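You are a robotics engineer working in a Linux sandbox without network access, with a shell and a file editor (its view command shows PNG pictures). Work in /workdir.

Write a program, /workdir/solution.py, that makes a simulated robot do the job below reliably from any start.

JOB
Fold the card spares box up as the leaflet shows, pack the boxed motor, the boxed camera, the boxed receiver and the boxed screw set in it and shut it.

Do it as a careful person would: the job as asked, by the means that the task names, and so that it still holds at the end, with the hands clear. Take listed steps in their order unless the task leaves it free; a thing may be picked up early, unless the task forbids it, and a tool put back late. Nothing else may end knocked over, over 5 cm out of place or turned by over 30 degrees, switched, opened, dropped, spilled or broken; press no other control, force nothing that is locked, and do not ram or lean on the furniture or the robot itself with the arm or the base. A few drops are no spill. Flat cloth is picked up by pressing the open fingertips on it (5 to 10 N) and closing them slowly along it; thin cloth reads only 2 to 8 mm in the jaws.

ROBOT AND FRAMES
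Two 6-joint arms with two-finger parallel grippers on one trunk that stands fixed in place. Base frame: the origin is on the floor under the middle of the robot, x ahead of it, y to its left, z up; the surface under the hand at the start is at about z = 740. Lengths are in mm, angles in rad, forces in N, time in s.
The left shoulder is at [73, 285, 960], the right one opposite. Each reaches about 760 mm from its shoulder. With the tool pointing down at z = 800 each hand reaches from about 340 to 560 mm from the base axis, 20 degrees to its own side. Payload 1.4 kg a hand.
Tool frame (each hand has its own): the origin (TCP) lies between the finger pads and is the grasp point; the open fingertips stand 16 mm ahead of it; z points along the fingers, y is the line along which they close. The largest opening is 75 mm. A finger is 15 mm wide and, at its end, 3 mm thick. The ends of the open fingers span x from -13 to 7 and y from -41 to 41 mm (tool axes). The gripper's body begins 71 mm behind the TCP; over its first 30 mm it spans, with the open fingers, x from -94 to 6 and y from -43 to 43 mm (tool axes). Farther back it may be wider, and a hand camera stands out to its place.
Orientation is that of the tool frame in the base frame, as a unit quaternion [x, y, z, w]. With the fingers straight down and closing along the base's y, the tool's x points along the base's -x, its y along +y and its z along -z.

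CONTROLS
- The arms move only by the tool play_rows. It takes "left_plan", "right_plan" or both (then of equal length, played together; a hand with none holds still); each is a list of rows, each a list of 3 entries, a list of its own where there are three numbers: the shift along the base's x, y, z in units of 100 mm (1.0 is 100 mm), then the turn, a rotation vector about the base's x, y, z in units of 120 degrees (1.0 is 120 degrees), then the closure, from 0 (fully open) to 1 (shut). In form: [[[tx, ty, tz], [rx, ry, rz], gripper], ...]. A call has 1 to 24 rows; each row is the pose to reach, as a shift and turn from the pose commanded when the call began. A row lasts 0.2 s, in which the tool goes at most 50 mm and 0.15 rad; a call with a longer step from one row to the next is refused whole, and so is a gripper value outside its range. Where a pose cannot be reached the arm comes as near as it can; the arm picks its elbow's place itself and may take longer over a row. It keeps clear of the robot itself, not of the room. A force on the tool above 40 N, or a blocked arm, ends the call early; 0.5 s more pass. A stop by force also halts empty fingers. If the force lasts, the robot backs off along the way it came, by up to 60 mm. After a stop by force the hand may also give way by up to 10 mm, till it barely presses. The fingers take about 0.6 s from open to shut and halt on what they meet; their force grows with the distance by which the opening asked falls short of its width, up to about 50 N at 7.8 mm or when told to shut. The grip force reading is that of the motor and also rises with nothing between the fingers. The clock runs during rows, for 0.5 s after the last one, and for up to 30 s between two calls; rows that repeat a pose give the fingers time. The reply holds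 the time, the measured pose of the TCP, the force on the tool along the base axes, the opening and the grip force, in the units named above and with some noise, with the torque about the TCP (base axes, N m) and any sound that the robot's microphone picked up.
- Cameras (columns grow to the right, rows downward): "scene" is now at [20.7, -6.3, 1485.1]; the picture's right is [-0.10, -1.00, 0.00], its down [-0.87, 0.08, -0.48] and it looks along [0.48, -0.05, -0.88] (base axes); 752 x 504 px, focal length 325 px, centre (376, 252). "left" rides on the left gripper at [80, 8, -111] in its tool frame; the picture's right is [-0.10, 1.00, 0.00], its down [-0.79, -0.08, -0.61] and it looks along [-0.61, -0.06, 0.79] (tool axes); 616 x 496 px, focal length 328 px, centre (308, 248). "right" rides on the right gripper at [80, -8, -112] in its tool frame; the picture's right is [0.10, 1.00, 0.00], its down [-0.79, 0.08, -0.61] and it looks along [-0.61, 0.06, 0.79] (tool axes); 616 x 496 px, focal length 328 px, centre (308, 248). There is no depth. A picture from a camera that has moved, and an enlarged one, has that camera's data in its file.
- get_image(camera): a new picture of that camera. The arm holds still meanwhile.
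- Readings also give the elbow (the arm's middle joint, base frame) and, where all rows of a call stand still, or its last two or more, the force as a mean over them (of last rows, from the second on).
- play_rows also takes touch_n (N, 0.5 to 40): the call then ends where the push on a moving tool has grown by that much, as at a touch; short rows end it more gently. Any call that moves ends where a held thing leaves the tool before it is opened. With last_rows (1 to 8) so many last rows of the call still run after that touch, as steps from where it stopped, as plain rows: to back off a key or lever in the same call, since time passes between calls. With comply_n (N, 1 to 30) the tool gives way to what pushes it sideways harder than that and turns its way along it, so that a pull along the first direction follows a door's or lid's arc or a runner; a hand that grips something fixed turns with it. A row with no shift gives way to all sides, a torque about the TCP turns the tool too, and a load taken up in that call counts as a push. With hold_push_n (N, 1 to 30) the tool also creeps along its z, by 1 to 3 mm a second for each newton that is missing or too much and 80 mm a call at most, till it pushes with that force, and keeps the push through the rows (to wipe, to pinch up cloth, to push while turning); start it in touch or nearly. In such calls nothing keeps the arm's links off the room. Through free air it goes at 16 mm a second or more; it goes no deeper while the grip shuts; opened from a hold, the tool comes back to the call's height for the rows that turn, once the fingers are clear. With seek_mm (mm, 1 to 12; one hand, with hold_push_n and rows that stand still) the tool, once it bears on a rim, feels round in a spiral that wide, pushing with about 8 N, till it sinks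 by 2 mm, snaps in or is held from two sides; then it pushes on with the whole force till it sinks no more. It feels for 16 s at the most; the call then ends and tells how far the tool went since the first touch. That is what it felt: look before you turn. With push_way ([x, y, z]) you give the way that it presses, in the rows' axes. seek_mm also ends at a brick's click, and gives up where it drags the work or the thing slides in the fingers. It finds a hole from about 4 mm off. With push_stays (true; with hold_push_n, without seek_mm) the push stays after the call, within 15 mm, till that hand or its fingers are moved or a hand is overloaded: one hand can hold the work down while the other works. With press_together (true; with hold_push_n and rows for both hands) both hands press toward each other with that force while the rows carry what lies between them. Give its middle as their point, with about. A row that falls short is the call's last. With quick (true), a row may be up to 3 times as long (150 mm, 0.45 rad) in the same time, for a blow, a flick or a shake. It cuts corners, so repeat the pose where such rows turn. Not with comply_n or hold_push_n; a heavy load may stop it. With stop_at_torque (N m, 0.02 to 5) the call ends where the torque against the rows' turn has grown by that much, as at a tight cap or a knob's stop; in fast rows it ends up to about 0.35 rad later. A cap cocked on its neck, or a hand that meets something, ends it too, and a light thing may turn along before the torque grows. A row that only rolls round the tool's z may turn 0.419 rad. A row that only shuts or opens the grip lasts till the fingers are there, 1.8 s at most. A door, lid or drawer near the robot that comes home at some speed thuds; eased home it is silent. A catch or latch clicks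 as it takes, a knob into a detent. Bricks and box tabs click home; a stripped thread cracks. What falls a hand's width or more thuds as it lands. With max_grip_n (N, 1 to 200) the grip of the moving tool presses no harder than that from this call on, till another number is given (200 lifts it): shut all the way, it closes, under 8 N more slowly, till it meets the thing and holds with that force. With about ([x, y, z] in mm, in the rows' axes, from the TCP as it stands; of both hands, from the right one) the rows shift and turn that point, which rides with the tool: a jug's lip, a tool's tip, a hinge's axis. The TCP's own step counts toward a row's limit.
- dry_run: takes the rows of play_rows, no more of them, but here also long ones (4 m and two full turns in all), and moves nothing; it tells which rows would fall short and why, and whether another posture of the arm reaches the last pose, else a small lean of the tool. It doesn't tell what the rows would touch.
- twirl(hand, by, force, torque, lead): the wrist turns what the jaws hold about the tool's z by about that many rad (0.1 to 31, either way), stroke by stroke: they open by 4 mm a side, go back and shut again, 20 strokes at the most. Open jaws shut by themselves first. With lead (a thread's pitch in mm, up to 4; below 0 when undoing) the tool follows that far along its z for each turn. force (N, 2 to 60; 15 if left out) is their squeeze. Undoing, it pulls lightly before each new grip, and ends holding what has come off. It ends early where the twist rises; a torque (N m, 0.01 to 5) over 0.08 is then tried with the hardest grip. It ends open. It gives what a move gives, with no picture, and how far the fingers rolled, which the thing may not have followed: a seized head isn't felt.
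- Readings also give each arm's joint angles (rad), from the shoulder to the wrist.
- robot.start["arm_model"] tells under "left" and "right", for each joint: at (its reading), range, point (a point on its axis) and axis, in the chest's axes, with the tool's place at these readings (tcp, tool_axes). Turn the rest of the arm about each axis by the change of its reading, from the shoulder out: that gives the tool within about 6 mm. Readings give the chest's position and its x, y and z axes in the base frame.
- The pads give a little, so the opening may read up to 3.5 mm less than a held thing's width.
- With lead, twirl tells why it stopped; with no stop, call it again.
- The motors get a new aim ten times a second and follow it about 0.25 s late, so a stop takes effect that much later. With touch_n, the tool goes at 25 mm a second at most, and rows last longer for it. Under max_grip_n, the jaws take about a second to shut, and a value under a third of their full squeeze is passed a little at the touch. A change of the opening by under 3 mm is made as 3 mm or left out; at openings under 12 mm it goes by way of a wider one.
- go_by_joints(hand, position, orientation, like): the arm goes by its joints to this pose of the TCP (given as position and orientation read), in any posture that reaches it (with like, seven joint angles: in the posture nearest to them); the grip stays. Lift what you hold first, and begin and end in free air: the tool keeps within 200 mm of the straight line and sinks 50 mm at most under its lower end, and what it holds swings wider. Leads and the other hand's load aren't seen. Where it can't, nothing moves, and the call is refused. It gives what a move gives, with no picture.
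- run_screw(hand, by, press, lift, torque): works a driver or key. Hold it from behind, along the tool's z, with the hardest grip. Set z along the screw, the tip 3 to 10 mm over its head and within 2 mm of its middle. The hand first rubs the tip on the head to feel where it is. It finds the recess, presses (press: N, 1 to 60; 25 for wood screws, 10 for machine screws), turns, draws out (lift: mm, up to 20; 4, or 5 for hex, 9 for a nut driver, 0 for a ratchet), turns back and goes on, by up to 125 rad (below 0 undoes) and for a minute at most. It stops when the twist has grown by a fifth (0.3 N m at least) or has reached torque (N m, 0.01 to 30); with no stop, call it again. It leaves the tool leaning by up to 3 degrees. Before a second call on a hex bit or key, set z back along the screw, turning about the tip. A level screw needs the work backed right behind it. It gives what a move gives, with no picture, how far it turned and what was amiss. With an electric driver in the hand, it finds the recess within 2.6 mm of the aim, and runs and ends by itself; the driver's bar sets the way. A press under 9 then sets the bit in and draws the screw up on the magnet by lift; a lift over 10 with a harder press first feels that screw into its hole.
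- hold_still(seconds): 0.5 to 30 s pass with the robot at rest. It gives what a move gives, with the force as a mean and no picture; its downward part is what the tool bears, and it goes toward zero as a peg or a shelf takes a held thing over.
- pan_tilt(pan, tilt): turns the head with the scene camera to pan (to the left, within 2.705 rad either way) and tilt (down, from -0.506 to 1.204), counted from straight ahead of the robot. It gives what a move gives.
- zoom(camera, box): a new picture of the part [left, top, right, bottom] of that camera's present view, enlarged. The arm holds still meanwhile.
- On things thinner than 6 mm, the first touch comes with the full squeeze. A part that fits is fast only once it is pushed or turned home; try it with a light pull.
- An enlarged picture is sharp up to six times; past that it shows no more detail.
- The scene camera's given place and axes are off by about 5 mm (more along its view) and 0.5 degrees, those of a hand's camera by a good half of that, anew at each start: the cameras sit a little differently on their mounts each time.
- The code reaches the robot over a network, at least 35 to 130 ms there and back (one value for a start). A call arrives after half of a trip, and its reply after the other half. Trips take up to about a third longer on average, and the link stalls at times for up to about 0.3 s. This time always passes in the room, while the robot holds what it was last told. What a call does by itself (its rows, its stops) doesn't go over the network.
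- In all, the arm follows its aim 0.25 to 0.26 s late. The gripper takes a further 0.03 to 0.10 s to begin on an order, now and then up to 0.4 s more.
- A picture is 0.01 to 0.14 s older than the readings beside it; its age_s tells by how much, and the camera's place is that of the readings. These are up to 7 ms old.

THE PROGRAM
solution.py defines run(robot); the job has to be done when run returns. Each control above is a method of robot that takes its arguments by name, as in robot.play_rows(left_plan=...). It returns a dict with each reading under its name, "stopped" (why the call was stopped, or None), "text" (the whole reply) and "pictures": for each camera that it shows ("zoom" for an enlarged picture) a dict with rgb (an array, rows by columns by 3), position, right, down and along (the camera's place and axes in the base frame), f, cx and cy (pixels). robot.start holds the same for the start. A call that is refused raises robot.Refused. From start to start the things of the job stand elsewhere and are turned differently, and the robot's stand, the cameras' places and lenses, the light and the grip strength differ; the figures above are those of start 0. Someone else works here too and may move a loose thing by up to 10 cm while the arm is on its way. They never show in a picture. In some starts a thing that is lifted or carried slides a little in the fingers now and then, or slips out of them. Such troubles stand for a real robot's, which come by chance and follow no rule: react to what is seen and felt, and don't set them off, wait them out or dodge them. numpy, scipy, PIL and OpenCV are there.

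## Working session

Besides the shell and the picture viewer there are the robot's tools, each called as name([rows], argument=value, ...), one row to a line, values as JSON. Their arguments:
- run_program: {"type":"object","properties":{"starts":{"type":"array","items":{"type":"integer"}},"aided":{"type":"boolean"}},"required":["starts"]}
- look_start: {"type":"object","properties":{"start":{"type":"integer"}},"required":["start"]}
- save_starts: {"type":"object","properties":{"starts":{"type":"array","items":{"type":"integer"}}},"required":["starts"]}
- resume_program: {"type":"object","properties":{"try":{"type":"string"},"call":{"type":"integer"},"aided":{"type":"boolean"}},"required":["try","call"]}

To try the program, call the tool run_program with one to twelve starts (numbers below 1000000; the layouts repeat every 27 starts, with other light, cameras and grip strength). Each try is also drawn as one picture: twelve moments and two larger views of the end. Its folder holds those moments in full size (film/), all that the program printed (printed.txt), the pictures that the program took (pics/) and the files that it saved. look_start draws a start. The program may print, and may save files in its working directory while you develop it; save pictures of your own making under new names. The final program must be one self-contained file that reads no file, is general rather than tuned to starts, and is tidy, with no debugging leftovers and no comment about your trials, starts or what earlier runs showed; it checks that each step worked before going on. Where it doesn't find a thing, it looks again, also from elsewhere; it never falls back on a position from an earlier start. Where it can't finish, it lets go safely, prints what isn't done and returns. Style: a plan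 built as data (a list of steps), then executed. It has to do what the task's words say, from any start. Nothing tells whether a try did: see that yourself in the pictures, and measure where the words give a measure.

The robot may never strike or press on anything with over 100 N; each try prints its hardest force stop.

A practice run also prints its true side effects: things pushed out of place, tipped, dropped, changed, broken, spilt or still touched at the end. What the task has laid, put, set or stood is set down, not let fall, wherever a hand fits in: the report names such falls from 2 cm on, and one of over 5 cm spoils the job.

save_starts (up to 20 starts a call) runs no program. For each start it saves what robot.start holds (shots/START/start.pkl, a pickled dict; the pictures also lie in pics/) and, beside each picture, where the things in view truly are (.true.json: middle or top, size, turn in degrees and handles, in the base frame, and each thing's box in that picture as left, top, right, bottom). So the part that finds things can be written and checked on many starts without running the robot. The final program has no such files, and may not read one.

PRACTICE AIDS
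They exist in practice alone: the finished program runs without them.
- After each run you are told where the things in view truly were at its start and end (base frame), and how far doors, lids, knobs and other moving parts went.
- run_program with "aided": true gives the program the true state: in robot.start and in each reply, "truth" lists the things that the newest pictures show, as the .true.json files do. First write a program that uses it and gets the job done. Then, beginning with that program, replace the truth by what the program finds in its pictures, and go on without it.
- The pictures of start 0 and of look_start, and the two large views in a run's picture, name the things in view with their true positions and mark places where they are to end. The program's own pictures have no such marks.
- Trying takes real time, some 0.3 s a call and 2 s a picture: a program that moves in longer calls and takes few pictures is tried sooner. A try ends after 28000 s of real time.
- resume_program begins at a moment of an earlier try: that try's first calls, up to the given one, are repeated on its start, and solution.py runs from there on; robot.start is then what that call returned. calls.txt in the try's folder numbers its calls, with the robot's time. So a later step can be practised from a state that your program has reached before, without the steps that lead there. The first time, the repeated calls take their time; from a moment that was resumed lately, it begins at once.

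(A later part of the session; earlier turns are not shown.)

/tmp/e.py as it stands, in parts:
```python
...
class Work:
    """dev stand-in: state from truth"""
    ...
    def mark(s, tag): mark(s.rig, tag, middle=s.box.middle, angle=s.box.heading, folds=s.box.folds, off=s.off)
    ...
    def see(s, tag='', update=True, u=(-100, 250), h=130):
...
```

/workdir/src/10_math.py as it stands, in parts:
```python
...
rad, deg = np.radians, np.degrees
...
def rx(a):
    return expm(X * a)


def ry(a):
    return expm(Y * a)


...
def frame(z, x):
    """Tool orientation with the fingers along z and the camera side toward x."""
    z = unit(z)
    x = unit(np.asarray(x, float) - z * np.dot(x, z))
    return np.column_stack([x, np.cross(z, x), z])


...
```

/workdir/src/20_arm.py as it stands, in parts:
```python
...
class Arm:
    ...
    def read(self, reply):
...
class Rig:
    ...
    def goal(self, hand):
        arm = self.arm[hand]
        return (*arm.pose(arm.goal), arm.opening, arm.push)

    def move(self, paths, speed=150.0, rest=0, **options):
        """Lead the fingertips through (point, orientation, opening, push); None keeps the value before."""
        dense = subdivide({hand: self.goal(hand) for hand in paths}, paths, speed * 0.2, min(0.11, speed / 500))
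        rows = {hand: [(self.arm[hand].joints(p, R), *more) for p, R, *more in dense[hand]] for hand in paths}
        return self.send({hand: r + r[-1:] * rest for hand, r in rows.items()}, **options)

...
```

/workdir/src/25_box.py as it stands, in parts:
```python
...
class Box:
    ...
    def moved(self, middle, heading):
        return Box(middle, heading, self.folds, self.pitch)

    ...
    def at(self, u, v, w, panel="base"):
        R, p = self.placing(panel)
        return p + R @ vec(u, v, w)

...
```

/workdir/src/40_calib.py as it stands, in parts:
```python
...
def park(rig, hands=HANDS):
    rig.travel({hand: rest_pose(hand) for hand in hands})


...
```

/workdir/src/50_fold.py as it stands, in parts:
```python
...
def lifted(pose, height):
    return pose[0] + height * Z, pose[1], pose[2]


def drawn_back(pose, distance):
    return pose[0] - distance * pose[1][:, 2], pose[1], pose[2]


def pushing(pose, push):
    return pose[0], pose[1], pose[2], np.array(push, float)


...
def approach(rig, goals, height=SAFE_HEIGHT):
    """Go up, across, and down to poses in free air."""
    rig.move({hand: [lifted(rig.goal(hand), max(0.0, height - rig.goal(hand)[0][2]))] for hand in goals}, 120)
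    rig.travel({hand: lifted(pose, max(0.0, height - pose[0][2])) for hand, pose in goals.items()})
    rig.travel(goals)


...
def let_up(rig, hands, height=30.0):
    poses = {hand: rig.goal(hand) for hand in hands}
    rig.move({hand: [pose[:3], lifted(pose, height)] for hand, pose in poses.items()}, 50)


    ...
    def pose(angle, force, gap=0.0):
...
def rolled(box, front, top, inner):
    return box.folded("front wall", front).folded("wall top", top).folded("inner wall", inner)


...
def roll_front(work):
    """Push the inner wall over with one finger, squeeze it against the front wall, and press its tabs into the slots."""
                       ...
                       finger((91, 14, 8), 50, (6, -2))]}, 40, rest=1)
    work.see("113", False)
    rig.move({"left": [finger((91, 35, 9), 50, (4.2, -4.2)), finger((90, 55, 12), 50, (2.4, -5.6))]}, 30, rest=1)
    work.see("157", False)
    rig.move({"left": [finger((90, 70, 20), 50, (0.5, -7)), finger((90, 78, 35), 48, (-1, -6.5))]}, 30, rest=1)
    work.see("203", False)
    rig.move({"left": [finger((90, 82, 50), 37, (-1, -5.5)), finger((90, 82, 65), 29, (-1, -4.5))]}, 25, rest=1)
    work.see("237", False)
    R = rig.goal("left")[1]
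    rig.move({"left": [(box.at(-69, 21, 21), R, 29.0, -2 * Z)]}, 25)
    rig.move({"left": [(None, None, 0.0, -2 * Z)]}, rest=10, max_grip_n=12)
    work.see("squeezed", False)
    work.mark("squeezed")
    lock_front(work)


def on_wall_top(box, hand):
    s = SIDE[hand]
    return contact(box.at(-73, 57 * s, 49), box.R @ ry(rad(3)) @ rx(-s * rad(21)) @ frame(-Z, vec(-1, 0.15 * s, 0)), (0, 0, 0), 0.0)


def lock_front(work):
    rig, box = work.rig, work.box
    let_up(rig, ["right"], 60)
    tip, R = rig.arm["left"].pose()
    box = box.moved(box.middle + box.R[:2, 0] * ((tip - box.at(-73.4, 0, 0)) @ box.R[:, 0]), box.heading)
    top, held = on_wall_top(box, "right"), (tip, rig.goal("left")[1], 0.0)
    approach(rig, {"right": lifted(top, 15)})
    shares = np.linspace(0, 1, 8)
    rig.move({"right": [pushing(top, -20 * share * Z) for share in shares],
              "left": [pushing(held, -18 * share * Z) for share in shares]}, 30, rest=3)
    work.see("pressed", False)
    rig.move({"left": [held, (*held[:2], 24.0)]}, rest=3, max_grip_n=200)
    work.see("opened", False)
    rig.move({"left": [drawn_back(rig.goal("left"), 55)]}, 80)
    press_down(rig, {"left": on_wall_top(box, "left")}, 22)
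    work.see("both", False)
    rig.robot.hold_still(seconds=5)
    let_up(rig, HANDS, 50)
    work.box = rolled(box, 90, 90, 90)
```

```bash
cd /workdir; awk '/^def bend_front/,0' keep/src_048/50_fold.py; grep -n "seat_tabs" -A14 keep/src_048/55_lid.py | head -30; cat runs/037_start1/out.txt | cut -c1-260; head -12 runs/038_start1/out.txt | cut -c1-260
```

```text
def bend_front(work):
    """Push the flap upright and on over the ears, so that the wall top's creases give."""
    rig, box = work.rig, work.box

    def finger(folds, push, gap=0.0):
        R = box.R @ ry(-rad(3)) @ rx(-rad(12)) @ frame(-Z, -Y)
        far = np.sign(R[:, 1] @ box.R[:, 0])
        if sum(folds) < 85:
            point, spot = rolled(box, *folds).at(-172.4, 25, 0, "inner wall"), (0, far * (5.5 + gap), -22)
        else:
            point, spot = rolled(box, *folds).at(-151, 25, -gap, "inner wall"), (0, far * 3, 0)
        return contact(point, R, spot, 0.0, box.R @ vec(push[0], 0, push[1]))

    start = (box.folds["front wall"], box.folds["wall top"], box.folds["inner wall"])
    press_down(rig, {"right": hold_pose(box, "right", 45, -50, 30, 5)}, 20)
    approach(rig, {"left": finger(start, (0, 0), 10)[:3]})
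    rig.move({"left": [finger(start, (0, 0)), finger((70, 2, 2), (2, -0.5)), finger((88, 4, 3), (5, -2)),
                       finger((90, 12, 8), (11, -5))]}, 40, rest=2)
    work.see("110", False)
    rig.move({"left": [finger((90, 25, 10), (13, -9)), finger((90, 50, 12), (8, -14))]}, 30, rest=2)
    work.see("150", False)
    rig.move({"left": [finger((90, 75, 14), (1, -16)), finger((90, 90, 20), (-3, -17))]}, 30, rest=4)
    work.see("200", False)
    rig.move({"left": [finger((88, 75, 12), (0, -8)), finger((75, 55, 8), (1, -2)), finger((45, 40, 5), (0, 0), 5)]}, 50)
    rig.move({"left": [lifted(rig.goal("left"), 40)]})
    work.box = rolled(box, 48, 45, 8)
    work.see("free")
    work.mark("bent")


def roll_front(work):
    """Push the inner wall over with one finger, then squeeze it against the front wall till the tabs click."""
    rig, box = work.rig, work.box

    def finger(folds, radius, opening, lean, push, gap=0.0):
        R = box.R @ ry(-rad(lean)) @ rx(-rad(5)) @ frame(-Z, -Y)
        far = np.sign(R[:, 1] @ box.R[:, 0])
        spot = (0, far * (opening / 2 + np.interp(sum(folds), (170, 190), (3, 0))), 0)
        point = rolled(box, *folds).at(-128.6 - radius, 15, -gap, "inner wall")
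        return contact(point, R, spot, opening, box.R @ vec(push[0], 0, push[1]))

    front, top, inner = (box.folds[panel] for panel in ("front wall", "wall top", "inner wall"))
    approach(rig, {"left": finger((front, top, inner), 29, 0, 0, (0, 0), 10)[:3]})
    rig.move({"left": [finger((front, top, inner), 29, 0, 0, (0, 0)), finger((65, top + 10, inner + 3), 29, 0, 0, (2, -2.5)),
                       finger((88, 50, 10), 29, 20, 6, (2, -6))]}, 30, rest=2)
    work.see("150", False)
    rig.move({"left": [finger((90, 80, 15), 28, 46, 14, (0, -8))]}, 30, rest=2)
    work.see("185", False)
    rig.move({"left": [finger((90, 88, 45), 27, 36, 18, (0, -6))]}, 30, rest=2)
    work.see("225", False)
    rig.move({"left": [finger((90, 90, 68), 29, 23, 11, (0, -9))]}, 20, rest=2)
    work.see("250", False)
    rig.move({"left": [finger((90, 90, 80), 31, 16, 5, (0, -14))]}, 20, rest=2)
    work.see("260", False)
    rig.move({"left": [finger((90, 90, 90), 34, 9, 0, (0, -20))]}, 20, rest=3)
    work.see("270", False)
    rig.move({"left": [finger((90, 90, 90), 34, 9, -8, (0, -20))[:2] + (3.0, -20 * Z)]}, 20, rest=3)
    work.see("squeezed", False)
    work.mark("squeezed")
    let_go(work, "left", 60)
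    park(rig, ["left"])
    let_up(rig, ["right"], 60)
    work.box = rolled(box, 90, 90, 90)
3:def seat_tabs(work):
4-    rig, box = work.rig, work.box
5-    R = box.R @ ry(-rad(12)) @ frame(-Z, -X)
6-    press_down(rig, {"left": contact(box.at(-72, 0, 49), R, (0, 0, 0), FULL_OPENING)}, 22)
7-    work.see("pressed", False)
8-    let_up(rig, ["left"], 50)
9-
10-
11-def firm_ear(work, hand):
12-    """Hook a back ear forward and squeeze it against its side, so that it stays clear of the back wall."""
13-    rig, box, s = work.rig, work.box, SIDE[hand]
14-    spot = box.at(-35, -50 * s, CARD)
15-    holder = standing(rig.arm[OTHER[hand]], spot, box.R @ (-s * Y), 25)
16-    press_down(rig, {OTHER[hand]: contact(spot, holder, (0, 0, 0), 0.0)}, 18)
17-    lean = np.clip((norm((rig.arm[hand].base - box.at(110, 96 * s, 0))[:2]) - 420) / 5, 5, 30)
235 150 | box 383,113,741 -101 0  F=91.8 in=9.3 L=82.3 top=39.2 | L [-72.1  16.9  63.3] l-4,5 o19.4 g0 F[-6  0  7] R [ 41.8 -48.9   1.4] l-3,-28 o74.6 g0 F[ 0 -1 21]
237 185 | box 383,113,741 -101 0  F=92.1 in=35.7 L=82.7 top=52.9 | L [-80.   16.2  46.1] l-11,6 o45.9 g0 F[-9  6 26] R [ 42.1 -49.    1.2] l-3,-28 o74.6 g0 F[ 1 -1 22]
  # 238 stopped in row 4 (left hand): the force on the tool passed its limit at 54 N (the readings are from after the stop); the commanded pose is now the measured one
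239 225 | box 383,113,741 -101 0  F=91.4 in=31.0 L=83.4 top=56.7 | L [-73.2  16.1  47.2] l-16,6 o35.9 g0 F[-4  1  5] R [ 45.2 -46.6   6.2] l-3,-29 o74.6 g0 F[ 1 -1  5]
241 250 | box 383,113,741 -101 0  F=88.2 in=76.6 L=88.6 top=83.4 | L [-70.   18.4  11.1] l-9,4 o22.8 g2 F[-1  0  4] R [ 45.2 -46.2   7.3] l-3,-29 o74.6 g0 F[ 0 -1  3]
243 260 | box 383,113,741 -102 0  F=88.5 in=81.8 L=88.6 top=83.2 | L [-70.9  20.4   9.9] l-4,3 o18.5 g21 F[-3 -2 12] R [ 45.3 -46.    7.3] l-3,-29 o74.8 g0 F[1 1 1]
  # 244 stopped in row 6 (left hand): the held thing left the tool; the commanded pose is now the measured one
245 270 | box 385,113,741 -102 0  B=0.6 F=90.5 in=104.3 L=88.5 top=74.5 | L [-72.2  23.2   3.3] l1,2 o10.4 g11 F[-1  1  3] R [ 46.2 -45.9   7.5] l-3,-29 o74.8 g0 F[0 0 1]
247 squeezed | box 395,111,741 -103 0  B=1.4 F=90.6 in=104.8 L=88.6 top=75.5 | L [-63.3  25.4   3.7] l5,1 o9.5 g39 F[-8  0 15] R [ 46.3 -45.7   7.8] l-3,-29 o74.8 g0 F[ 0 -1  0]
MARK squeezed call 247
253 rolled | box 393,114,741 -104 0  F=89.6 in=104.5 L=88.5 top=74.3 | 
MARK rolled call 253
  # 257 heard: click, click
258 pressed | box 393,114,741 -104 0  B=1.7 F=89.6 in=98.5 lbe=62.9 rbe=79.0 top=80.5 | L [-73.2   1.2  49.2] l-12,-0 o74.5 g0 F[-2  2 27]
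261 seated | box 393,114,741 -104 0  F=89.4 in=98.5 lbe=62.9 top=80.5 | 
271 ear | box 392,114,741 -104 0  B=0.8 F=89.4 in=98.5 lbe=172.0 rbe=79.0 top=80.4 | L [51.3 95.3  6.1] l-11,0 o6.0 g59 F[5 0 0] R [-37.8 -52.7   1.8] l1,-25 o0.0 g42 F[ 0 -1 22]
283 ear | box 392,113,741 -104 0  B=0.8 F=89.4 in=98.6 lbe=98.4 rbe=172.0 top=80.4 | L [-40.7  47.9   4.2] l1,26 o0.0 g33 F[-2  1 22] R [ 64.8 -94.5   7.4] l-21,-1 o4.2 g58 F[3 4 0]
287 firm | box 392,113,741 -104 0  F=89.4 in=98.6 lbe=98.4 top=80.4 | 
MARK firm call 287
294 pitched | box 365,113,763 -87 17  B=1.7 F=89.6 in=100.2 lbe=98.3 lid=-1.0 rbe=99.2 top=80.3 | R [-77.8 -17.7  -1.2] l-17,-30 o8.7 g60 F[ 0 -1  7]
MARK pitched call 294
299 under | box 365,113,764 -87 17  F=89.6 in=100.2 lid=-1.0 rbe=99.2 top=80.3 | L [211.1 114.2  14.1] l-14,47 o0.0 g33 F[ 5  2 -2] R [-77.7 -17.7  -1.1] l-18,-30 o8.7 g59 F[-1  1  4]
301 32 | box 369,114,743 -88 1  F=90.5 in=100.0 lbe=98.3 llw=4.4 lid=9.7 top=80.6 | L [203.1 115.7  25. ] l-15,47 o0.0 g33 F[ 5  3 -3] R [-70.2 -17.   -1.8] l-0,-29 o8.7 g59 F[-4 -4  7]
303 upright | box 368,114,742 -88 0  F=89.8 in=100.1 lbe=98.9 llw=10.2 lid=17.1 rbe=99.2 top=80.5 | L [ 61.4 117.8  80.4] l-16,46 o0.0 g33 F[5 2 0] R [-71.1 -17.2  -1.8] l0,-29 o8.7 g59 F[-3 -3  7]
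```

```bash
cd /workdir; ls runs/049_start1/pics | head -30; python3 dev/m.py last 3 520 $(ls runs/049_start1/pics | grep zoom | tail -12 | head -9 | cut -c1-3 | sed 's/^0*//')
```

```text
254_zoom.json
254_zoom.png
255_zoom.json
255_zoom.png
265_zoom.json
265_zoom.png
267_zoom.json
267_zoom.png
269_zoom.json
269_zoom.png
271_zoom.json
271_zoom.png
274_zoom.json
274_zoom.png
281_zoom.json
281_zoom.png
283_zoom.json
283_zoom.png
289_zoom.json
289_zoom.png
293_zoom.json
293_zoom.png
304_zoom.json
304_zoom.png
317_zoom.json
317_zoom.png
321_zoom.json
321_zoom.png
322_zoom.json
322_zoom.png
/workdir/runs/049_start1 9 (1560, 1044)
```

View /workdir/pics/m.png

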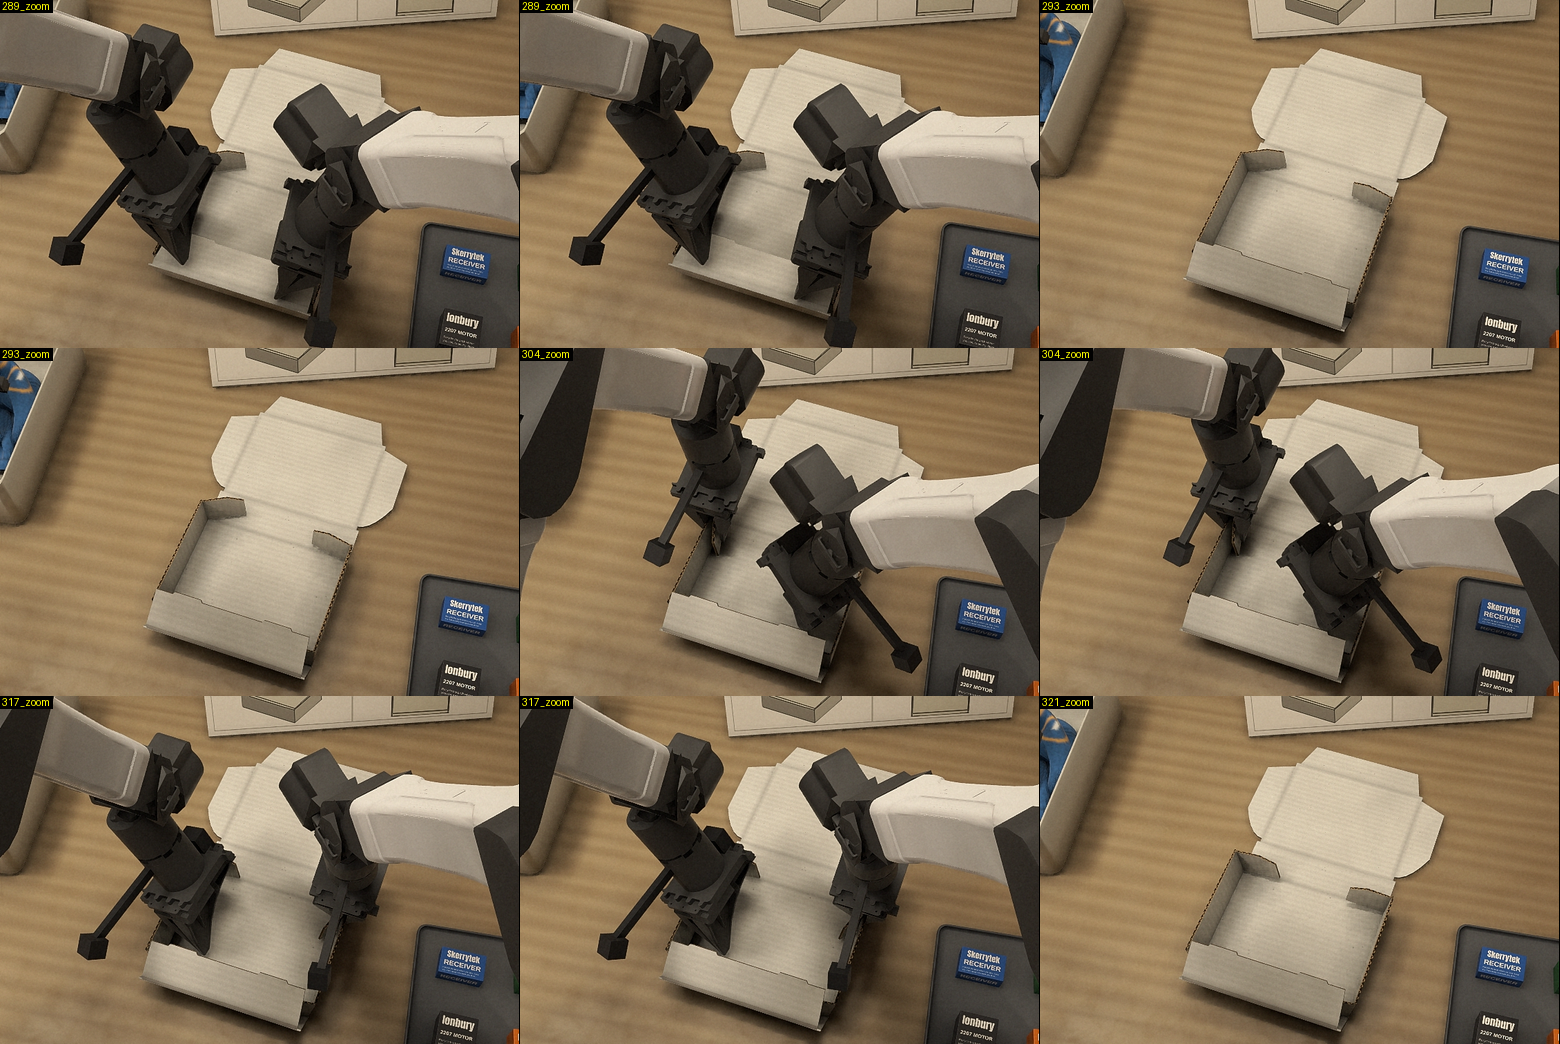

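```bash
cd /workdir
python3 - <<'E'
import re
p='/workdir/src/50_fold.py'; s=open(p).read()
s=s.replace('''    rig.move({"left": [(box.at(-69, 21, 21), R, 29.0, -2 * Z)]}, 25)
    rig.move({"left": [(None, None, 0.0, -2 * Z)]}, rest=10, max_grip_n=12)''','''    rig.move({"left": [(box.at(-67, 21, 14), R, 31.0, -2 * Z)]}, 25)
    rig.move({"left": [(None, None, 0.0, -2 * Z)]}, rest=10, max_grip_n=30)''')
open(p,'w').write(s)
E
cat > dev/e3.py <<'E'
def experiment(rig, st):
    ONLY[:] = ['front wall', 'top', 'inner', 'side']
    w = Work(rig, st); w.see('start')
    roll_front(w); park(rig); w.see('rolled'); w.mark('rolled')
E
dev/go dev/e3.py 034 upright
```

```text
plate left 13 call 221 approach<roll_front<experiment 
plate left aim 8 call 221 approach<roll_front<experiment 
plate left 18 call 222 roll_front<experiment 
hands 22 call 228 roll_front<experiment body/body
smoke ok 251 calls 234 rows
resume 034_start1 214
```

resume_program(try="034_start1", call=214, aided=true)

```text
start 1: the program ran to its end; ended at 544 s after 37 calls; force stops 0; side effects: none; picture: runs/050_start1/film.png
truly, at the start (base frame, mm): card spares box middle [364.0, 94.0, 741.0], turned -83.0 degrees; boxed motor middle [292.0, -143.0, 759.0], turned -96.0 degrees; card spares box inside top [366.0, 94.0, 743.0], turned -83.0 degrees; boxed camera middle [289.0, -233.0, 758.0], turned -88.0 degrees; boxed receiver middle [384.0, -148.0, 754.0], turned -96.0 degrees; boxed screw set middle [381.0, -238.0, 755.0], turned -88.0 degrees; card spares box right front ear middle [277.0, -36.0, 741.0], turned to -0.0 degrees (shut 90.0, open 0.0); card spares box front wall middle [266.0, 82.0, 741.0], turned to -0.0 degrees (shut 90.0, open 0.0); card spares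 box wall top middle [240.0, 79.0, 741.0], turned to -0.0 degrees (shut 90.0, open 0.0); card spares box inner wall middle [215.0, 76.0, 741.0], turned to 0.0 degrees (shut 90.0, open 0.0); card spares box right side middle [378.0, -24.0, 741.0], turned to 0.0 degrees (shut 90.0, open 0.0); card spares box left front ear middle [249.0, 200.0, 741.0], turned to -0.0 degrees (shut 90.0, open 0.0); order tray middle [337.0, -191.0, 745.0], turned -92.0 degrees; card spares box left side middle [350.0, 212.0, 741.0], turned to 0.0 degrees (shut 90.0, open 0.0); card spares box right back ear middle [476.0, -12.0, 741.0], turned to 0.0 degrees (shut 90.0, open 0.0); card spares box back wall middle [463.0, 106.0, 741.0], turned to -0.0 degrees (shut 90.0, open 0.0)
truly, at the end (base frame, mm): card spares box middle [396.0, 102.0, 741.0], turned -100.0 degrees; boxed motor middle [292.0, -143.0, 759.0], turned -96.0 degrees; card spares box inside top [398.0, 102.0, 743.0], turned -100.0 degrees; boxed camera middle [289.0, -233.0, 758.0], turned -88.0 degrees; boxed receiver middle [384.0, -148.0, 754.0], turned -96.0 degrees; boxed screw set middle [381.0, -238.0, 755.0], turned -88.0 degrees; card spares box left front ear middle [334.0, 184.0, 766.0], turned to 84.9 degrees (shut 90.0, open 0.0); card spares box inner wall middle [314.0, 117.0, 795.0], turned to 38.8 degrees (shut 90.0, open 0.0); card spares box left side middle [413.0, 199.0, 764.0], turned to 86.9 degrees (shut 90.0, open 0.0); card spares box wall top middle [294.0, 121.0, 780.0], turned to 56.5 degrees (shut 90.0, open 0.0); order tray middle [337.0, -191.0, 745.0], turned -92.0 degrees; card spares box front wall middle [307.0, 119.0, 759.0], turned to 52.0 degrees (shut 90.0, open 0.0); card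 spares box left back ear middle [493.0, 161.0, 765.0], turned to 62.8 degrees (shut 90.0, open 0.0); landing pad middle [557.0, -363.0, 764.0], its own corners [[566.0, -369.0, 741.0], [483.0, -275.0, 750.0], [546.0, -312.0, 830.0], [661.0, -477.0, 741.0]], 19% lying open; card spares box right front ear middle [309.0, 48.0, 765.0], turned to 85.3 degrees (shut 90.0, open 0.0); card spares box back wall middle [494.0, 85.0, 742.0], turned to 1.3 degrees (shut 90.0, open 0.0)
truly, parts that move: card spares box right front ear turns from 90 (shut) to 0 (open) degrees: -0 at the start, -0 to 93.5 on the way, 85.3 at the end; card spares box front wall turns from 90 (shut) to 0 (open) degrees: -0 at the start, -0 to 90.7 on the way, 52 at the end; card spares box wall top turns from 90 (shut) to 0 (open) degrees: -0 at the start, -0 to 98.2 on the way, 56.5 at the end; card spares box inner wall turns from 90 (shut) to 0 (open) degrees: 0 at the start, 0 to 72.8 on the way, 38.8 at the end; card spares box right side turns from 90 (shut) to 0 (open) degrees: 0 at the start, 0 to 90.4 on the way, 87.4 at the end; card spares box left front ear turns from 90 (shut) to 0 (open) degrees: -0 at the start, -0 to 93.9 on the way, 84.9 at the end; card spares box left side turns from 90 (shut) to 0 (open) degrees: 0 at the start, 0 to 90.4 on the way, 86.9 at the end; card spares box right back ear turns from 90 (shut) to 0 (open) degrees: 0 at the start, 0 to 79 on the way, 78.9 at the end
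```

```bash
cd /workdir; dev/o
```

```text
== 050_start1
215 start | box 380,112,741 -100 0  F=48.2 in=1.4 L=86.8 top=1.4 | 
  # 222 left hand out of reach, approached as far as the arm can: row 4 (row 4: the arm would meet the robot's body; short by 3.0 mm and 0.0 rad)
224 113 | box 380,112,741 -100 0  F=90.7 in=12.7 L=85.2 R=85.6 top=18.4 | L [-84.   15.4  87.5] l-5,34 o50.2 g0 F[-8 -2  0] R [ 42.7 -47.7   1.4] l-3,-29 o74.8 g0 F[ 0 -2 21]
226 157 | box 380,112,741 -100 0  F=90.7 in=13.0 L=85.3 R=85.6 top=53.9 | L [-63.8  16.4  67.5] l-5,34 o50.3 g0 F[-5 -1  4] R [ 42.7 -47.7   1.4] l-3,-29 o74.8 g1 F[ 0 -1 22]
228 203 | box 380,112,741 -100 0  F=90.0 in=14.3 L=90.4 R=90.4 top=97.9 | L [-60.6  15.4  35.1] l-5,34 o47.6 g1 F[ 0 -1  6] R [ 42.6 -47.7   1.4] l-3,-29 o74.8 g0 F[ 1 -1 23]
230 237 | box 380,112,741 -100 0  F=90.3 in=46.2 L=90.4 R=90.4 top=98.2 | L [-65.8  13.   24.4] l-4,35 o27.0 g2 F[0 0 8] R [ 42.8 -47.7   1.4] l-3,-29 o74.8 g1 F[ 1 -1 23]
233 squeezed | box 380,112,741 -100 0  F=88.9 in=60.3 L=90.4 R=90.4 top=97.4 | L [-68.   12.9  17.7] l-4,36 o21.4 g26 F[-2  1 10] R [ 42.9 -47.8   1.3] l-3,-29 o74.8 g0 F[ 1 -1 22]
MARK squeezed call 233
239 pressed | box 383,108,741 -99 0  F=88.5 in=71.6 L=90.3 R=90.4 top=90.0 | L [-67.9   7.4  17.2] l-4,35 o19.4 g27 F[ 0  2 20] R [-74.1 -60.7  44.9] l5,-21 o0.0 g44 F[ 1  0 22]
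241 opened | box 383,108,742 -99 0  F=88.4 in=72.7 L=90.3 R=90.3 top=89.4 | L [-64.    6.2  18.8] l-5,36 o24.5 g0 F[-1  1 -2] R [-74.5 -60.8  45.1] l5,-21 o0.0 g44 F[ 1 -1 22]
247 both | box 383,108,742 -100 0  F=87.6 in=38.4 L=89.8 R=90.3 top=95.7 | L [-73.   57.1  48.8] l4,21 o0.0 g45 F[ 0  1 26] R [-74.7 -60.3  44.6] l6,-21 o0.0 g44 F[ 1  0 23]
251 rolled | box 396,102,741 -100 0  F=52.0 in=38.8 L=86.9 top=56.5 | 
MARK rolled call 251
```

```bash
cd /workdir; python3 - <<'E'
p='/workdir/src/50_fold.py'; s=open(p).read()
s=s.replace('''    R = rig.goal("left")[1]
    rig.move({"left": [(box.at(-67, 21, 14), R, 31.0, -2 * Z)]}, 25)
    rig.move({"left": [(None, None, 0.0, -2 * Z)]}, rest=10, max_grip_n=30)''','''    R = box.R @ ry(rad(9)) @ rx(-rad(33)) @ frame(-Z, Y)
    rig.move({"left": [(box.at(-71, 21, 15), R, 31.0, -2 * Z)]}, 25)
    work.see("deep", False)
    rig.move({"left": [(None, None, 0.0, -2 * Z)]}, rest=3)
    work.see("shut", False)
    rig.move({"left": [(box.at(-78, 21, 15), R, 0.0)]}, 25, rest=3)''')
s=s.replace('''    tip, R = rig.arm["left"].pose()
    box = box.moved(box.middle + box.R[:2, 0] * ((tip - box.at(-73.4, 0, 0)) @ box.R[:, 0]), box.heading)
    top, held = on_wall_top(box, "right"), (tip, rig.goal("left")[1], 0.0)''','''    tip, R = rig.arm["left"].pose()
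    box = box.moved(box.middle + box.R[:2, 0] * ((tip - box.at(-77, 0, 0)) @ box.R[:, 0]), box.heading)
    top, held = on_wall_top(box, "right"), (tip, rig.goal("left")[1], 0.0)''')
s=s.replace('''"left": [pushing(held, -18 * share * Z) for share in shares]}, 30, rest=3)''','''"left": [pushing(held, -6 * share * Z) for share in shares]}, 30, rest=3)''')
s=s.replace('''(*held[:2], 24.0)]}, rest=3, max_grip_n=200)''','''(*held[:2], 30.0)]}, rest=3)''')
open(p,'w').write(s)
E
dev/go dev/e3.py 034 upright
```

```text
plate left 13 call 221 approach<roll_front<experiment 
plate left aim 8 call 221 approach<roll_front<experiment 
plate left 18 call 222 roll_front<experiment 
hands 9 call 232 roll_front<experiment body/finger
hands 9 call 236 let_up<lock_front<roll_front body/finger
hands aim 15 call 236 let_up<lock_front<roll_front body/body
hands 17 call 237 approach<lock_front<roll_front body/finger
smoke ok 254 calls 234 rows
resume 034_start1 214
```

resume_program(try="034_start1", call=214, aided=true)

```text
start 1: the program ran to its end; ended at 545 s after 40 calls; force stops 1, the hardest at 40 N; side effects: none; picture: runs/051_start1/film.png
truly, at the start (base frame, mm): card spares box middle [364.0, 94.0, 741.0], turned -83.0 degrees; boxed motor middle [292.0, -143.0, 759.0], turned -96.0 degrees; card spares box inside top [366.0, 94.0, 743.0], turned -83.0 degrees; boxed camera middle [289.0, -233.0, 758.0], turned -88.0 degrees; boxed receiver middle [384.0, -148.0, 754.0], turned -96.0 degrees; boxed screw set middle [381.0, -238.0, 755.0], turned -88.0 degrees; card spares box right front ear middle [277.0, -36.0, 741.0], turned to -0.0 degrees (shut 90.0, open 0.0); card spares box front wall middle [266.0, 82.0, 741.0], turned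 to -0.0 degrees (shut 90.0, open 0.0); card spares box wall top middle [240.0, 79.0, 741.0], turned to -0.0 degrees (shut 90.0, open 0.0); card spares box inner wall middle [215.0, 76.0, 741.0], turned to 0.0 degrees (shut 90.0, open 0.0); card spares box right side middle [378.0, -24.0, 741.0], turned to 0.0 degrees (shut 90.0, open 0.0); card spares box left front ear middle [249.0, 200.0, 741.0], turned to -0.0 degrees (shut 90.0, open 0.0); order tray middle [337.0, -191.0, 745.0], turned -92.0 degrees; card spares box left side middle [350.0, 212.0, 741.0], turned to 0.0 degrees (shut 90.0, open 0.0); card spares box right back ear middle [476.0, -12.0, 741.0], turned to 0.0 degrees (shut 90.0, open 0.0); card spares box back wall middle [463.0, 106.0, 741.0], turned to -0.0 degrees (shut 90.0, open 0.0)
truly, at the end (base frame, mm): card spares box middle [422.0, 79.0, 741.0], turned -92.0 degrees; boxed motor middle [292.0, -143.0, 759.0], turned -96.0 degrees; card spares box inside top [424.0, 79.0, 743.0], turned -92.0 degrees; boxed camera middle [289.0, -233.0, 758.0], turned -88.0 degrees; boxed receiver middle [384.0, -148.0, 754.0], turned -96.0 degrees; boxed screw set middle [381.0, -238.0, 755.0], turned -88.0 degrees; card spares box left front ear middle [345.0, 152.0, 765.0], turned to 76.1 degrees (shut 90.0, open 0.0); card spares box left side middle [426.0, 176.0, 764.0], turned to 87.2 degrees (shut 90.0, open 0.0); order tray middle [337.0, -191.0, 745.0], turned -92.0 degrees; card spares box inner wall middle [320.0, 83.0, 777.0], turned to 69.4 degrees (shut 90.0, open 0.0); card spares box wall top middle [303.0, 84.0, 761.0], turned to 55.0 degrees (shut 90.0, open 0.0); card spares box front wall middle [324.0, 83.0, 749.0], turned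 to 20.5 degrees (shut 90.0, open 0.0); landing pad middle [557.0, -363.0, 764.0], its own corners [[566.0, -369.0, 741.0], [483.0, -275.0, 750.0], [546.0, -312.0, 830.0], [661.0, -477.0, 741.0]], 19% lying open; card spares box left back ear middle [510.0, 150.0, 765.0], turned to 62.9 degrees (shut 90.0, open 0.0); card spares box right front ear middle [338.0, 12.0, 766.0], turned to 74.4 degrees (shut 90.0, open 0.0); blue club t-shirt middle [593.0, 527.0, 779.0], its own corners (two of the hem, then the upper outer ends) [[597.0, 607.0, 746.0], [615.0, 531.0, 745.0], [494.0, 510.0, 745.0], [666.0, 587.0, 747.0]], the middle of its top edge [540.0, 434.0, 746.0], 17% lying open
truly, parts that move: card spares box right front ear turns from 90 (shut) to 0 (open) degrees: -0 at the start, -0 to 93.6 on the way, 74.4 at the end; card spares box front wall turns from 90 (shut) to 0 (open) degrees: -0 at the start, -0 to 90.8 on the way, 20.5 at the end; card spares box wall top turns from 90 (shut) to 0 (open) degrees: -0 at the start, -0 to 98.4 on the way, 55 at the end; card spares box inner wall turns from 90 (shut) to 0 (open) degrees: 0 at the start, 0 to 116.3 on the way, 69.4 at the end; card spares box right side turns from 90 (shut) to 0 (open) degrees: 0 at the start, 0 to 90.4 on the way, 86.7 at the end; card spares box left front ear turns from 90 (shut) to 0 (open) degrees: -0 at the start, -0 to 94.1 on the way, 76.1 at the end; card spares box left side turns from 90 (shut) to 0 (open) degrees: 0 at the start, 0 to 90.4 on the way, 87.2 at the end; card spares box right back ear turns from 90 (shut) to 0 (open) degrees: 0 at the start, 0 to 79.6 on the way, 78.7 at the end
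```

```bash
cd /workdir; dev/o
```

```text
== 051_start1
215 start | box 380,112,741 -100 0  F=48.2 in=1.4 L=86.8 top=1.4 | 
  # 222 left hand out of reach, approached as far as the arm can: row 4 (row 4: the arm would meet the robot's body; short by 3.0 mm and 0.0 rad)
224 113 | box 380,112,741 -100 0  F=90.7 in=12.4 L=85.2 R=85.6 top=15.6 | L [-86.5  14.6  87. ] l-5,34 o50.0 g0 F[-7 -1  0] R [ 42.1 -48.4   1.4] l-3,-28 o75.0 g0 F[ 2 -1 22]
226 157 | box 381,112,741 -100 0  F=90.8 in=12.8 L=85.3 R=85.6 top=54.6 | L [-65.7  15.4  66.5] l-4,34 o50.3 g0 F[-6 -2  4] R [ 42.2 -48.3   1.4] l-3,-28 o74.8 g1 F[ 0  0 22]
228 203 | box 381,112,741 -100 0  F=89.9 in=15.8 L=90.4 R=90.4 top=98.0 | L [-62.8  14.1  35.4] l-4,34 o47.4 g0 F[ 0 -1  6] R [ 42.2 -48.3   1.4] l-3,-28 o74.8 g0 F[ 1  0 23]
230 237 | box 381,112,741 -100 0  F=90.2 in=43.9 L=90.4 R=90.4 top=98.2 | L [-64.7  12.   23.7] l-4,35 o29.2 g2 F[0 0 8] R [ 42.2 -48.3   1.4] l-3,-28 o74.8 g1 F[ 1 -1 23]
232 deep | box 381,112,741 -100 0  F=90.5 in=54.0 L=90.4 R=90.4 top=98.4 | L [-65.6  12.6  19.6] l8,36 o29.4 g3 F[-4 -1  3] R [ 42.2 -48.3   1.4] l-3,-28 o74.8 g1 F[ 0 -1 23]
234 shut | box 381,112,741 -101 0  F=90.6 in=111.0 L=90.3 R=90.3 top=69.0 | L [-74.3  13.   20.8] l10,36 o11.7 g59 F[-7  0  6] R [ 42.7 -48.5   1.3] l-3,-28 o74.8 g0 F[ 1 -1 21]
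236 squeezed | box 381,112,741 -101 0  F=90.6 in=114.2 L=90.2 R=90.2 top=65.6 | L [-74.2  12.1  20.7] l8,36 o10.7 g54 F[-2  2  5] R [ 42.8 -48.5   1.3] l-3,-28 o74.8 g0 F[ 1 -2 22]
MARK squeezed call 236
242 pressed | box 402,102,741 -101 0  F=90.6 in=115.9 L=90.2 R=90.1 top=63.8 | L [-51.9   7.2  20.3] l5,34 o9.4 g45 F[-1  2  7] R [-68.  -58.2  43.4] l5,-22 o0.0 g41 F[ 0  1 21]
244 opened | box 402,102,742 -101 0  F=87.8 in=94.0 L=89.9 R=90.1 top=65.6 | L [-49.7   5.8  23.2] l5,35 o30.4 g1 F[ 1  1 -2] R [-69.8 -58.6  43.3] l5,-21 o0.0 g41 F[ 0  0 22]
  # 245 stopped in row 4 (right hand): the force on the tool passed its limit at 40 N (the readings are from after the stop); the commanded pose is now the measured one
250 both | box 422,79,741 -92 0  F=6.9 in=73.0 L=87.3 R=89.8 top=62.9 | L [-56.4  79.2   9.8] l1,14 o0.0 g42 F[0 0 1] R [-90.  -93.1   3.2] l8,-13 o0.0 g0 F[ 0 -1  1]
254 rolled | box 422,79,741 -92 0  F=20.5 in=69.4 L=87.2 top=55.0 | 
MARK rolled call 254
```

```bash
cd /workdir; python3 - <<'E'
p='/workdir/src/50_fold.py'; s=open(p).read()
a=s.index('    R = box.R @ ry(rad(9)) @ rx(-rad(33))'); b=s.index('def on_wall_top')
s=s[:a]+'''    R = box.R @ ry(rad(2)) @ rx(-rad(33)) @ frame(-Z, Y)
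    rig.move({"left": [(box.at(-68, 28, 16), R, 31.0, -1 * Z)]}, 25)
    work.see("deep", False)
    rig.move({"left": [(None, None, 0.0)]}, rest=3)
    rig.move({"left": [(box.at(-73.5, 28, 17), R, 0.0)]}, 25, rest=1)
    work.see("shut", False)
    rig.move({"left": [(None, None, 14.0)]}, rest=2)
    work.see("eased", False)
    rig.move({"left": [(None, None, 0.0)]}, rest=7, max_grip_n=10)
    work.see("squeezed", False)
    work.mark("squeezed")
    lock_front(work)


'''+s[b:]
s=s.replace('box.at(-77, 0, 0)) @','box.at(-73.8, 0, 0)) @')
s=s.replace('''pushing(held, -6 * share * Z)''','''pushing(held, -12 * share * Z)''')
s=s.replace('''(*held[:2], 30.0)]}, rest=3)''','''(*held[:2], 30.0)]}, rest=3, max_grip_n=200)''')
s=s.replace('''    approach(rig, {"right": lifted(top, 15)})
''','''    approach(rig, {"right": lifted(top, 15)})
    work.see("over", False)
''')
open(p,'w').write(s)
E
dev/go dev/e3.py 034 upright
```

```text
plate left 13 call 221 approach<roll_front<experiment 
plate left aim 8 call 221 approach<roll_front<experiment 
plate left 18 call 222 roll_front<experiment 
hands 18 call 232 roll_front<experiment body/body
hands 22 call 239 let_up<lock_front<roll_front body/finger
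smoke ok 258 calls 241 rows
resume 034_start1 214
```

resume_program(try="034_start1", call=214, aided=true)

```text
start 1: the program ran to its end; ended at 547 s after 44 calls; force stops 0; side effects: none; picture: runs/052_start1/film.png
truly, at the start (base frame, mm): card spares box middle [364.0, 94.0, 741.0], turned -83.0 degrees; boxed motor middle [292.0, -143.0, 759.0], turned -96.0 degrees; card spares box inside top [366.0, 94.0, 743.0], turned -83.0 degrees; boxed camera middle [289.0, -233.0, 758.0], turned -88.0 degrees; boxed receiver middle [384.0, -148.0, 754.0], turned -96.0 degrees; boxed screw set middle [381.0, -238.0, 755.0], turned -88.0 degrees; card spares box right front ear middle [277.0, -36.0, 741.0], turned to -0.0 degrees (shut 90.0, open 0.0); card spares box front wall middle [266.0, 82.0, 741.0], turned to -0.0 degrees (shut 90.0, open 0.0); card spares box wall top middle [240.0, 79.0, 741.0], turned to -0.0 degrees (shut 90.0, open 0.0); card spares box inner wall middle [215.0, 76.0, 741.0], turned to 0.0 degrees (shut 90.0, open 0.0); card spares box right side middle [378.0, -24.0, 741.0], turned to 0.0 degrees (shut 90.0, open 0.0); card spares box left front ear middle [249.0, 200.0, 741.0], turned to -0.0 degrees (shut 90.0, open 0.0); order tray middle [337.0, -191.0, 745.0], turned -92.0 degrees; card spares box left side middle [350.0, 212.0, 741.0], turned to 0.0 degrees (shut 90.0, open 0.0); card spares box right back ear middle [476.0, -12.0, 741.0], turned to 0.0 degrees (shut 90.0, open 0.0); card spares box back wall middle [463.0, 106.0, 741.0], turned to -0.0 degrees (shut 90.0, open 0.0)
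truly, at the end (base frame, mm): card spares box middle [389.0, 108.0, 741.0], turned -101.0 degrees; boxed motor middle [292.0, -143.0, 759.0], turned -96.0 degrees; card spares box inside top [391.0, 108.0, 743.0], turned -101.0 degrees; boxed camera middle [289.0, -233.0, 758.0], turned -88.0 degrees; boxed receiver middle [384.0, -148.0, 754.0], turned -96.0 degrees; boxed screw set middle [381.0, -238.0, 755.0], turned -88.0 degrees; card spares box left front ear middle [330.0, 189.0, 764.0], turned to 89.6 degrees (shut 90.0, open 0.0); card spares box left side middle [407.0, 204.0, 764.0], turned to 89.3 degrees (shut 90.0, open 0.0); card spares box wall top middle [317.0, 122.0, 786.0], turned to 91.4 degrees (shut 90.0, open 0.0); card spares box front wall middle [314.0, 123.0, 764.0], turned to 89.4 degrees (shut 90.0, open 0.0); order tray middle [337.0, -191.0, 745.0], turned -92.0 degrees; card spares box inner wall middle [321.0, 121.0, 764.0], turned to 87.7 degrees (shut 90.0, open 0.0); card spares box left back ear middle [486.0, 166.0, 764.0], turned to 62.8 degrees (shut 90.0, open 0.0); landing pad middle [557.0, -363.0, 764.0], its own corners [[566.0, -369.0, 741.0], [483.0, -275.0, 750.0], [546.0, -312.0, 830.0], [661.0, -477.0, 741.0]], 19% lying open; card spares box right front ear middle [305.0, 55.0, 764.0], turned to 89.6 degrees (shut 90.0, open 0.0); card spares box back wall middle [487.0, 90.0, 742.0], turned to 1.6 degrees (shut 90.0, open 0.0)
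truly, parts that move: card spares box right front ear turns from 90 (shut) to 0 (open) degrees: -0 at the start, -0 to 93.5 on the way, 89.6 at the end; card spares box front wall turns from 90 (shut) to 0 (open) degrees: -0 at the start, -0 to 90.7 on the way, 89.4 at the end; card spares box wall top turns from 90 (shut) to 0 (open) degrees: -0 at the start, -0 to 98 on the way, 91.4 at the end; card spares box inner wall turns from 90 (shut) to 0 (open) degrees: 0 at the start, 0 to 112.3 on the way, 87.7 at the end; card spares box right side turns from 90 (shut) to 0 (open) degrees: 0 at the start, 0 to 90.3 on the way, 89.3 at the end; card spares box left front ear turns from 90 (shut) to 0 (open) degrees: -0 at the start, -0 to 93.9 on the way, 89.6 at the end; card spares box left side turns from 90 (shut) to 0 (open) degrees: 0 at the start, 0 to 90.3 on the way, 89.3 at the end; card spares box right back ear turns from 90 (shut) to 0 (open) degrees: 0 at the start, 0 to 79 on the way, 78.9 at the end
```

```bash
cd /workdir; dev/o
```

```text
== 052_start1
215 start | box 380,112,741 -100 0  F=48.2 in=1.4 L=86.8 top=1.4 | 
  # 222 left hand out of reach, approached as far as the arm can: row 4 (row 4: the arm would meet the robot's body; short by 3.0 mm and 0.0 rad)
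224 113 | box 380,112,741 -100 0  F=90.7 in=12.6 L=85.3 R=85.6 top=19.3 | L [-82.8  15.5  88.2] l-5,35 o50.2 g0 F[-7 -1 -1] R [ 42.9 -47.6   1.9] l-3,-29 o74.8 g0 F[ 1 -2 23]
226 157 | box 380,112,741 -100 0  F=90.7 in=12.9 L=85.4 R=85.7 top=54.3 | L [-62.6  16.4  67.6] l-5,34 o50.3 g0 F[-5 -2  4] R [ 42.8 -47.6   1.9] l-3,-29 o74.8 g1 F[-1 -1 22]
228 203 | box 380,112,741 -100 0  F=89.5 in=13.9 L=90.3 R=90.3 top=97.7 | L [-59.9  15.1  35.3] l-5,34 o47.6 g1 F[ 0 -1  5] R [ 42.7 -47.7   1.8] l-3,-29 o74.8 g0 F[ 0 -1 23]
230 237 | box 380,112,741 -100 0  F=89.7 in=49.0 L=90.3 R=90.3 top=98.0 | L [-66.2  13.2  23. ] l-4,35 o26.9 g2 F[0 0 8] R [ 42.7 -47.7   1.8] l-3,-29 o74.8 g1 F[ 0 -2 23]
232 deep | box 380,112,741 -100 0  F=89.8 in=47.0 L=90.3 R=90.3 top=97.7 | L [-62.8  14.   21.3] l1,36 o30.4 g2 F[-3 -2  2] R [ 42.7 -47.7   1.7] l-3,-29 o74.8 g1 F[ 0 -2 23]
235 shut | box 383,113,741 -101 0  F=90.5 in=112.3 L=90.3 R=90.3 top=67.7 | L [-71.4  16.   21.9] l2,37 o8.5 g59 F[1 0 2] R [ 44.  -48.    1.5] l-3,-28 o74.6 g0 F[ 1 -2 22]
237 eased | box 383,113,741 -101 0  F=90.1 in=102.0 L=89.7 R=90.2 top=70.4 | L [-69.1  16.1  21.5] l1,37 o13.1 g8 F[ 2 -1  1] R [ 44.  -48.    1.5] l-3,-28 o74.6 g0 F[ 1 -2 23]
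239 squeezed | box 383,113,741 -101 0  F=90.0 in=102.1 L=89.5 R=90.2 top=70.4 | L [-69.3  16.1  21.5] l1,37 o13.1 g7 F[1 0 1] R [ 44.  -48.    1.5] l-3,-28 o74.6 g0 F[-1 -2 23]
MARK squeezed call 239
244 over | box 383,113,741 -101 0  F=89.9 in=102.5 L=89.0 R=89.0 top=70.4 | L [-69.5  16.2  21.6] l1,37 o12.9 g6 F[2 0 1] R [-68.5 -54.1  65.2] l4,-22 o0.0 g45 F[1 0 1]
246 pressed | box 390,109,742 -101 0  F=90.0 in=104.9 L=88.8 R=89.0 top=75.4 | L [-64.9  12.   20.9] l1,35 o8.8 g37 F[ 0  2 13] R [-74.6 -59.3  46.3] l5,-21 o0.0 g45 F[ 0 -1 22]
  # 247 heard: click, click
248 opened | box 390,108,741 -101 0  F=89.4 in=91.1 L=89.1 R=89.1 top=88.0 | L [-66.5  10.9  22.8] l2,35 o29.8 g0 F[ 0  1 -1] R [-74.6 -59.4  45.4] l5,-21 o0.0 g45 F[ 1  0 23]
254 both | box 389,109,742 -101 0  F=89.4 in=88.4 L=89.2 R=89.2 top=90.7 | L [-73.2  57.9  49.3] l4,21 o0.0 g42 F[-2 -1 28] R [-74.5 -59.2  45. ] l5,-21 o0.0 g46 F[ 0  0 22]
258 rolled | box 389,108,741 -101 0  F=89.4 in=87.7 L=89.3 top=91.4 | 
MARK rolled call 258
```

```bash
cd /workdir
cp src/50_fold.py keep/50_fold_052.py
python3 - <<'E'
p='/workdir/src/50_fold.py'; s=open(p).read()
a=s.index('    R = box.R @ ry(rad(2)) @ rx(-rad(33))')
s=s[:a]+'''
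    def clamp(u, lean, opening, down):
        return box.at(u, 24, 17), box.R @ ry(rad(lean)) @ rx(-rad(33)) @ frame(-Z, Y), opening, -down * Z

    rig.move({"left": [clamp(-68, -2, 31.0, 1)]}, 25)
    rig.move({"left": [clamp(-68, -2, 0.0, 0)]}, rest=3)
    rig.move({"left": [clamp(-75, -2, 0.0, 0)]}, 25, rest=1)
    work.see("shut", False)
    let_up(rig, ["right"], 60)
    park(rig, ["right"])
    work.see("alone", False)
    work.mark("squeezed")
    for lean, down in ((6, 6), (13, 11), (20, 14)):
        rig.move({"left": [clamp(-75, lean, 0.0, down)]}, 20, rest=2)
        work.see("lean %d" % lean, False)
    rig.move({"left": [clamp(-75, 12, 0.0, 5), clamp(-75, 12, 36.0, 0)]}, rest=3)
    work.see("open", False)
    rig.move({"left": [drawn_back(rig.goal("left"), 55)]}, 80)
    work.box = rolled(box, 90, 90, 90)
'''
open(p,'w').write(s)
E
dev/go dev/e3.py 034 upright
```

```text
plate left 13 call 221 approach<roll_front<experiment 
plate left aim 8 call 221 approach<roll_front<experiment 
plate left 18 call 222 roll_front<experiment 
hands 22 call 228 roll_front<experiment body/body
smoke ok 248 calls 184 rows
resume 034_start1 214
```

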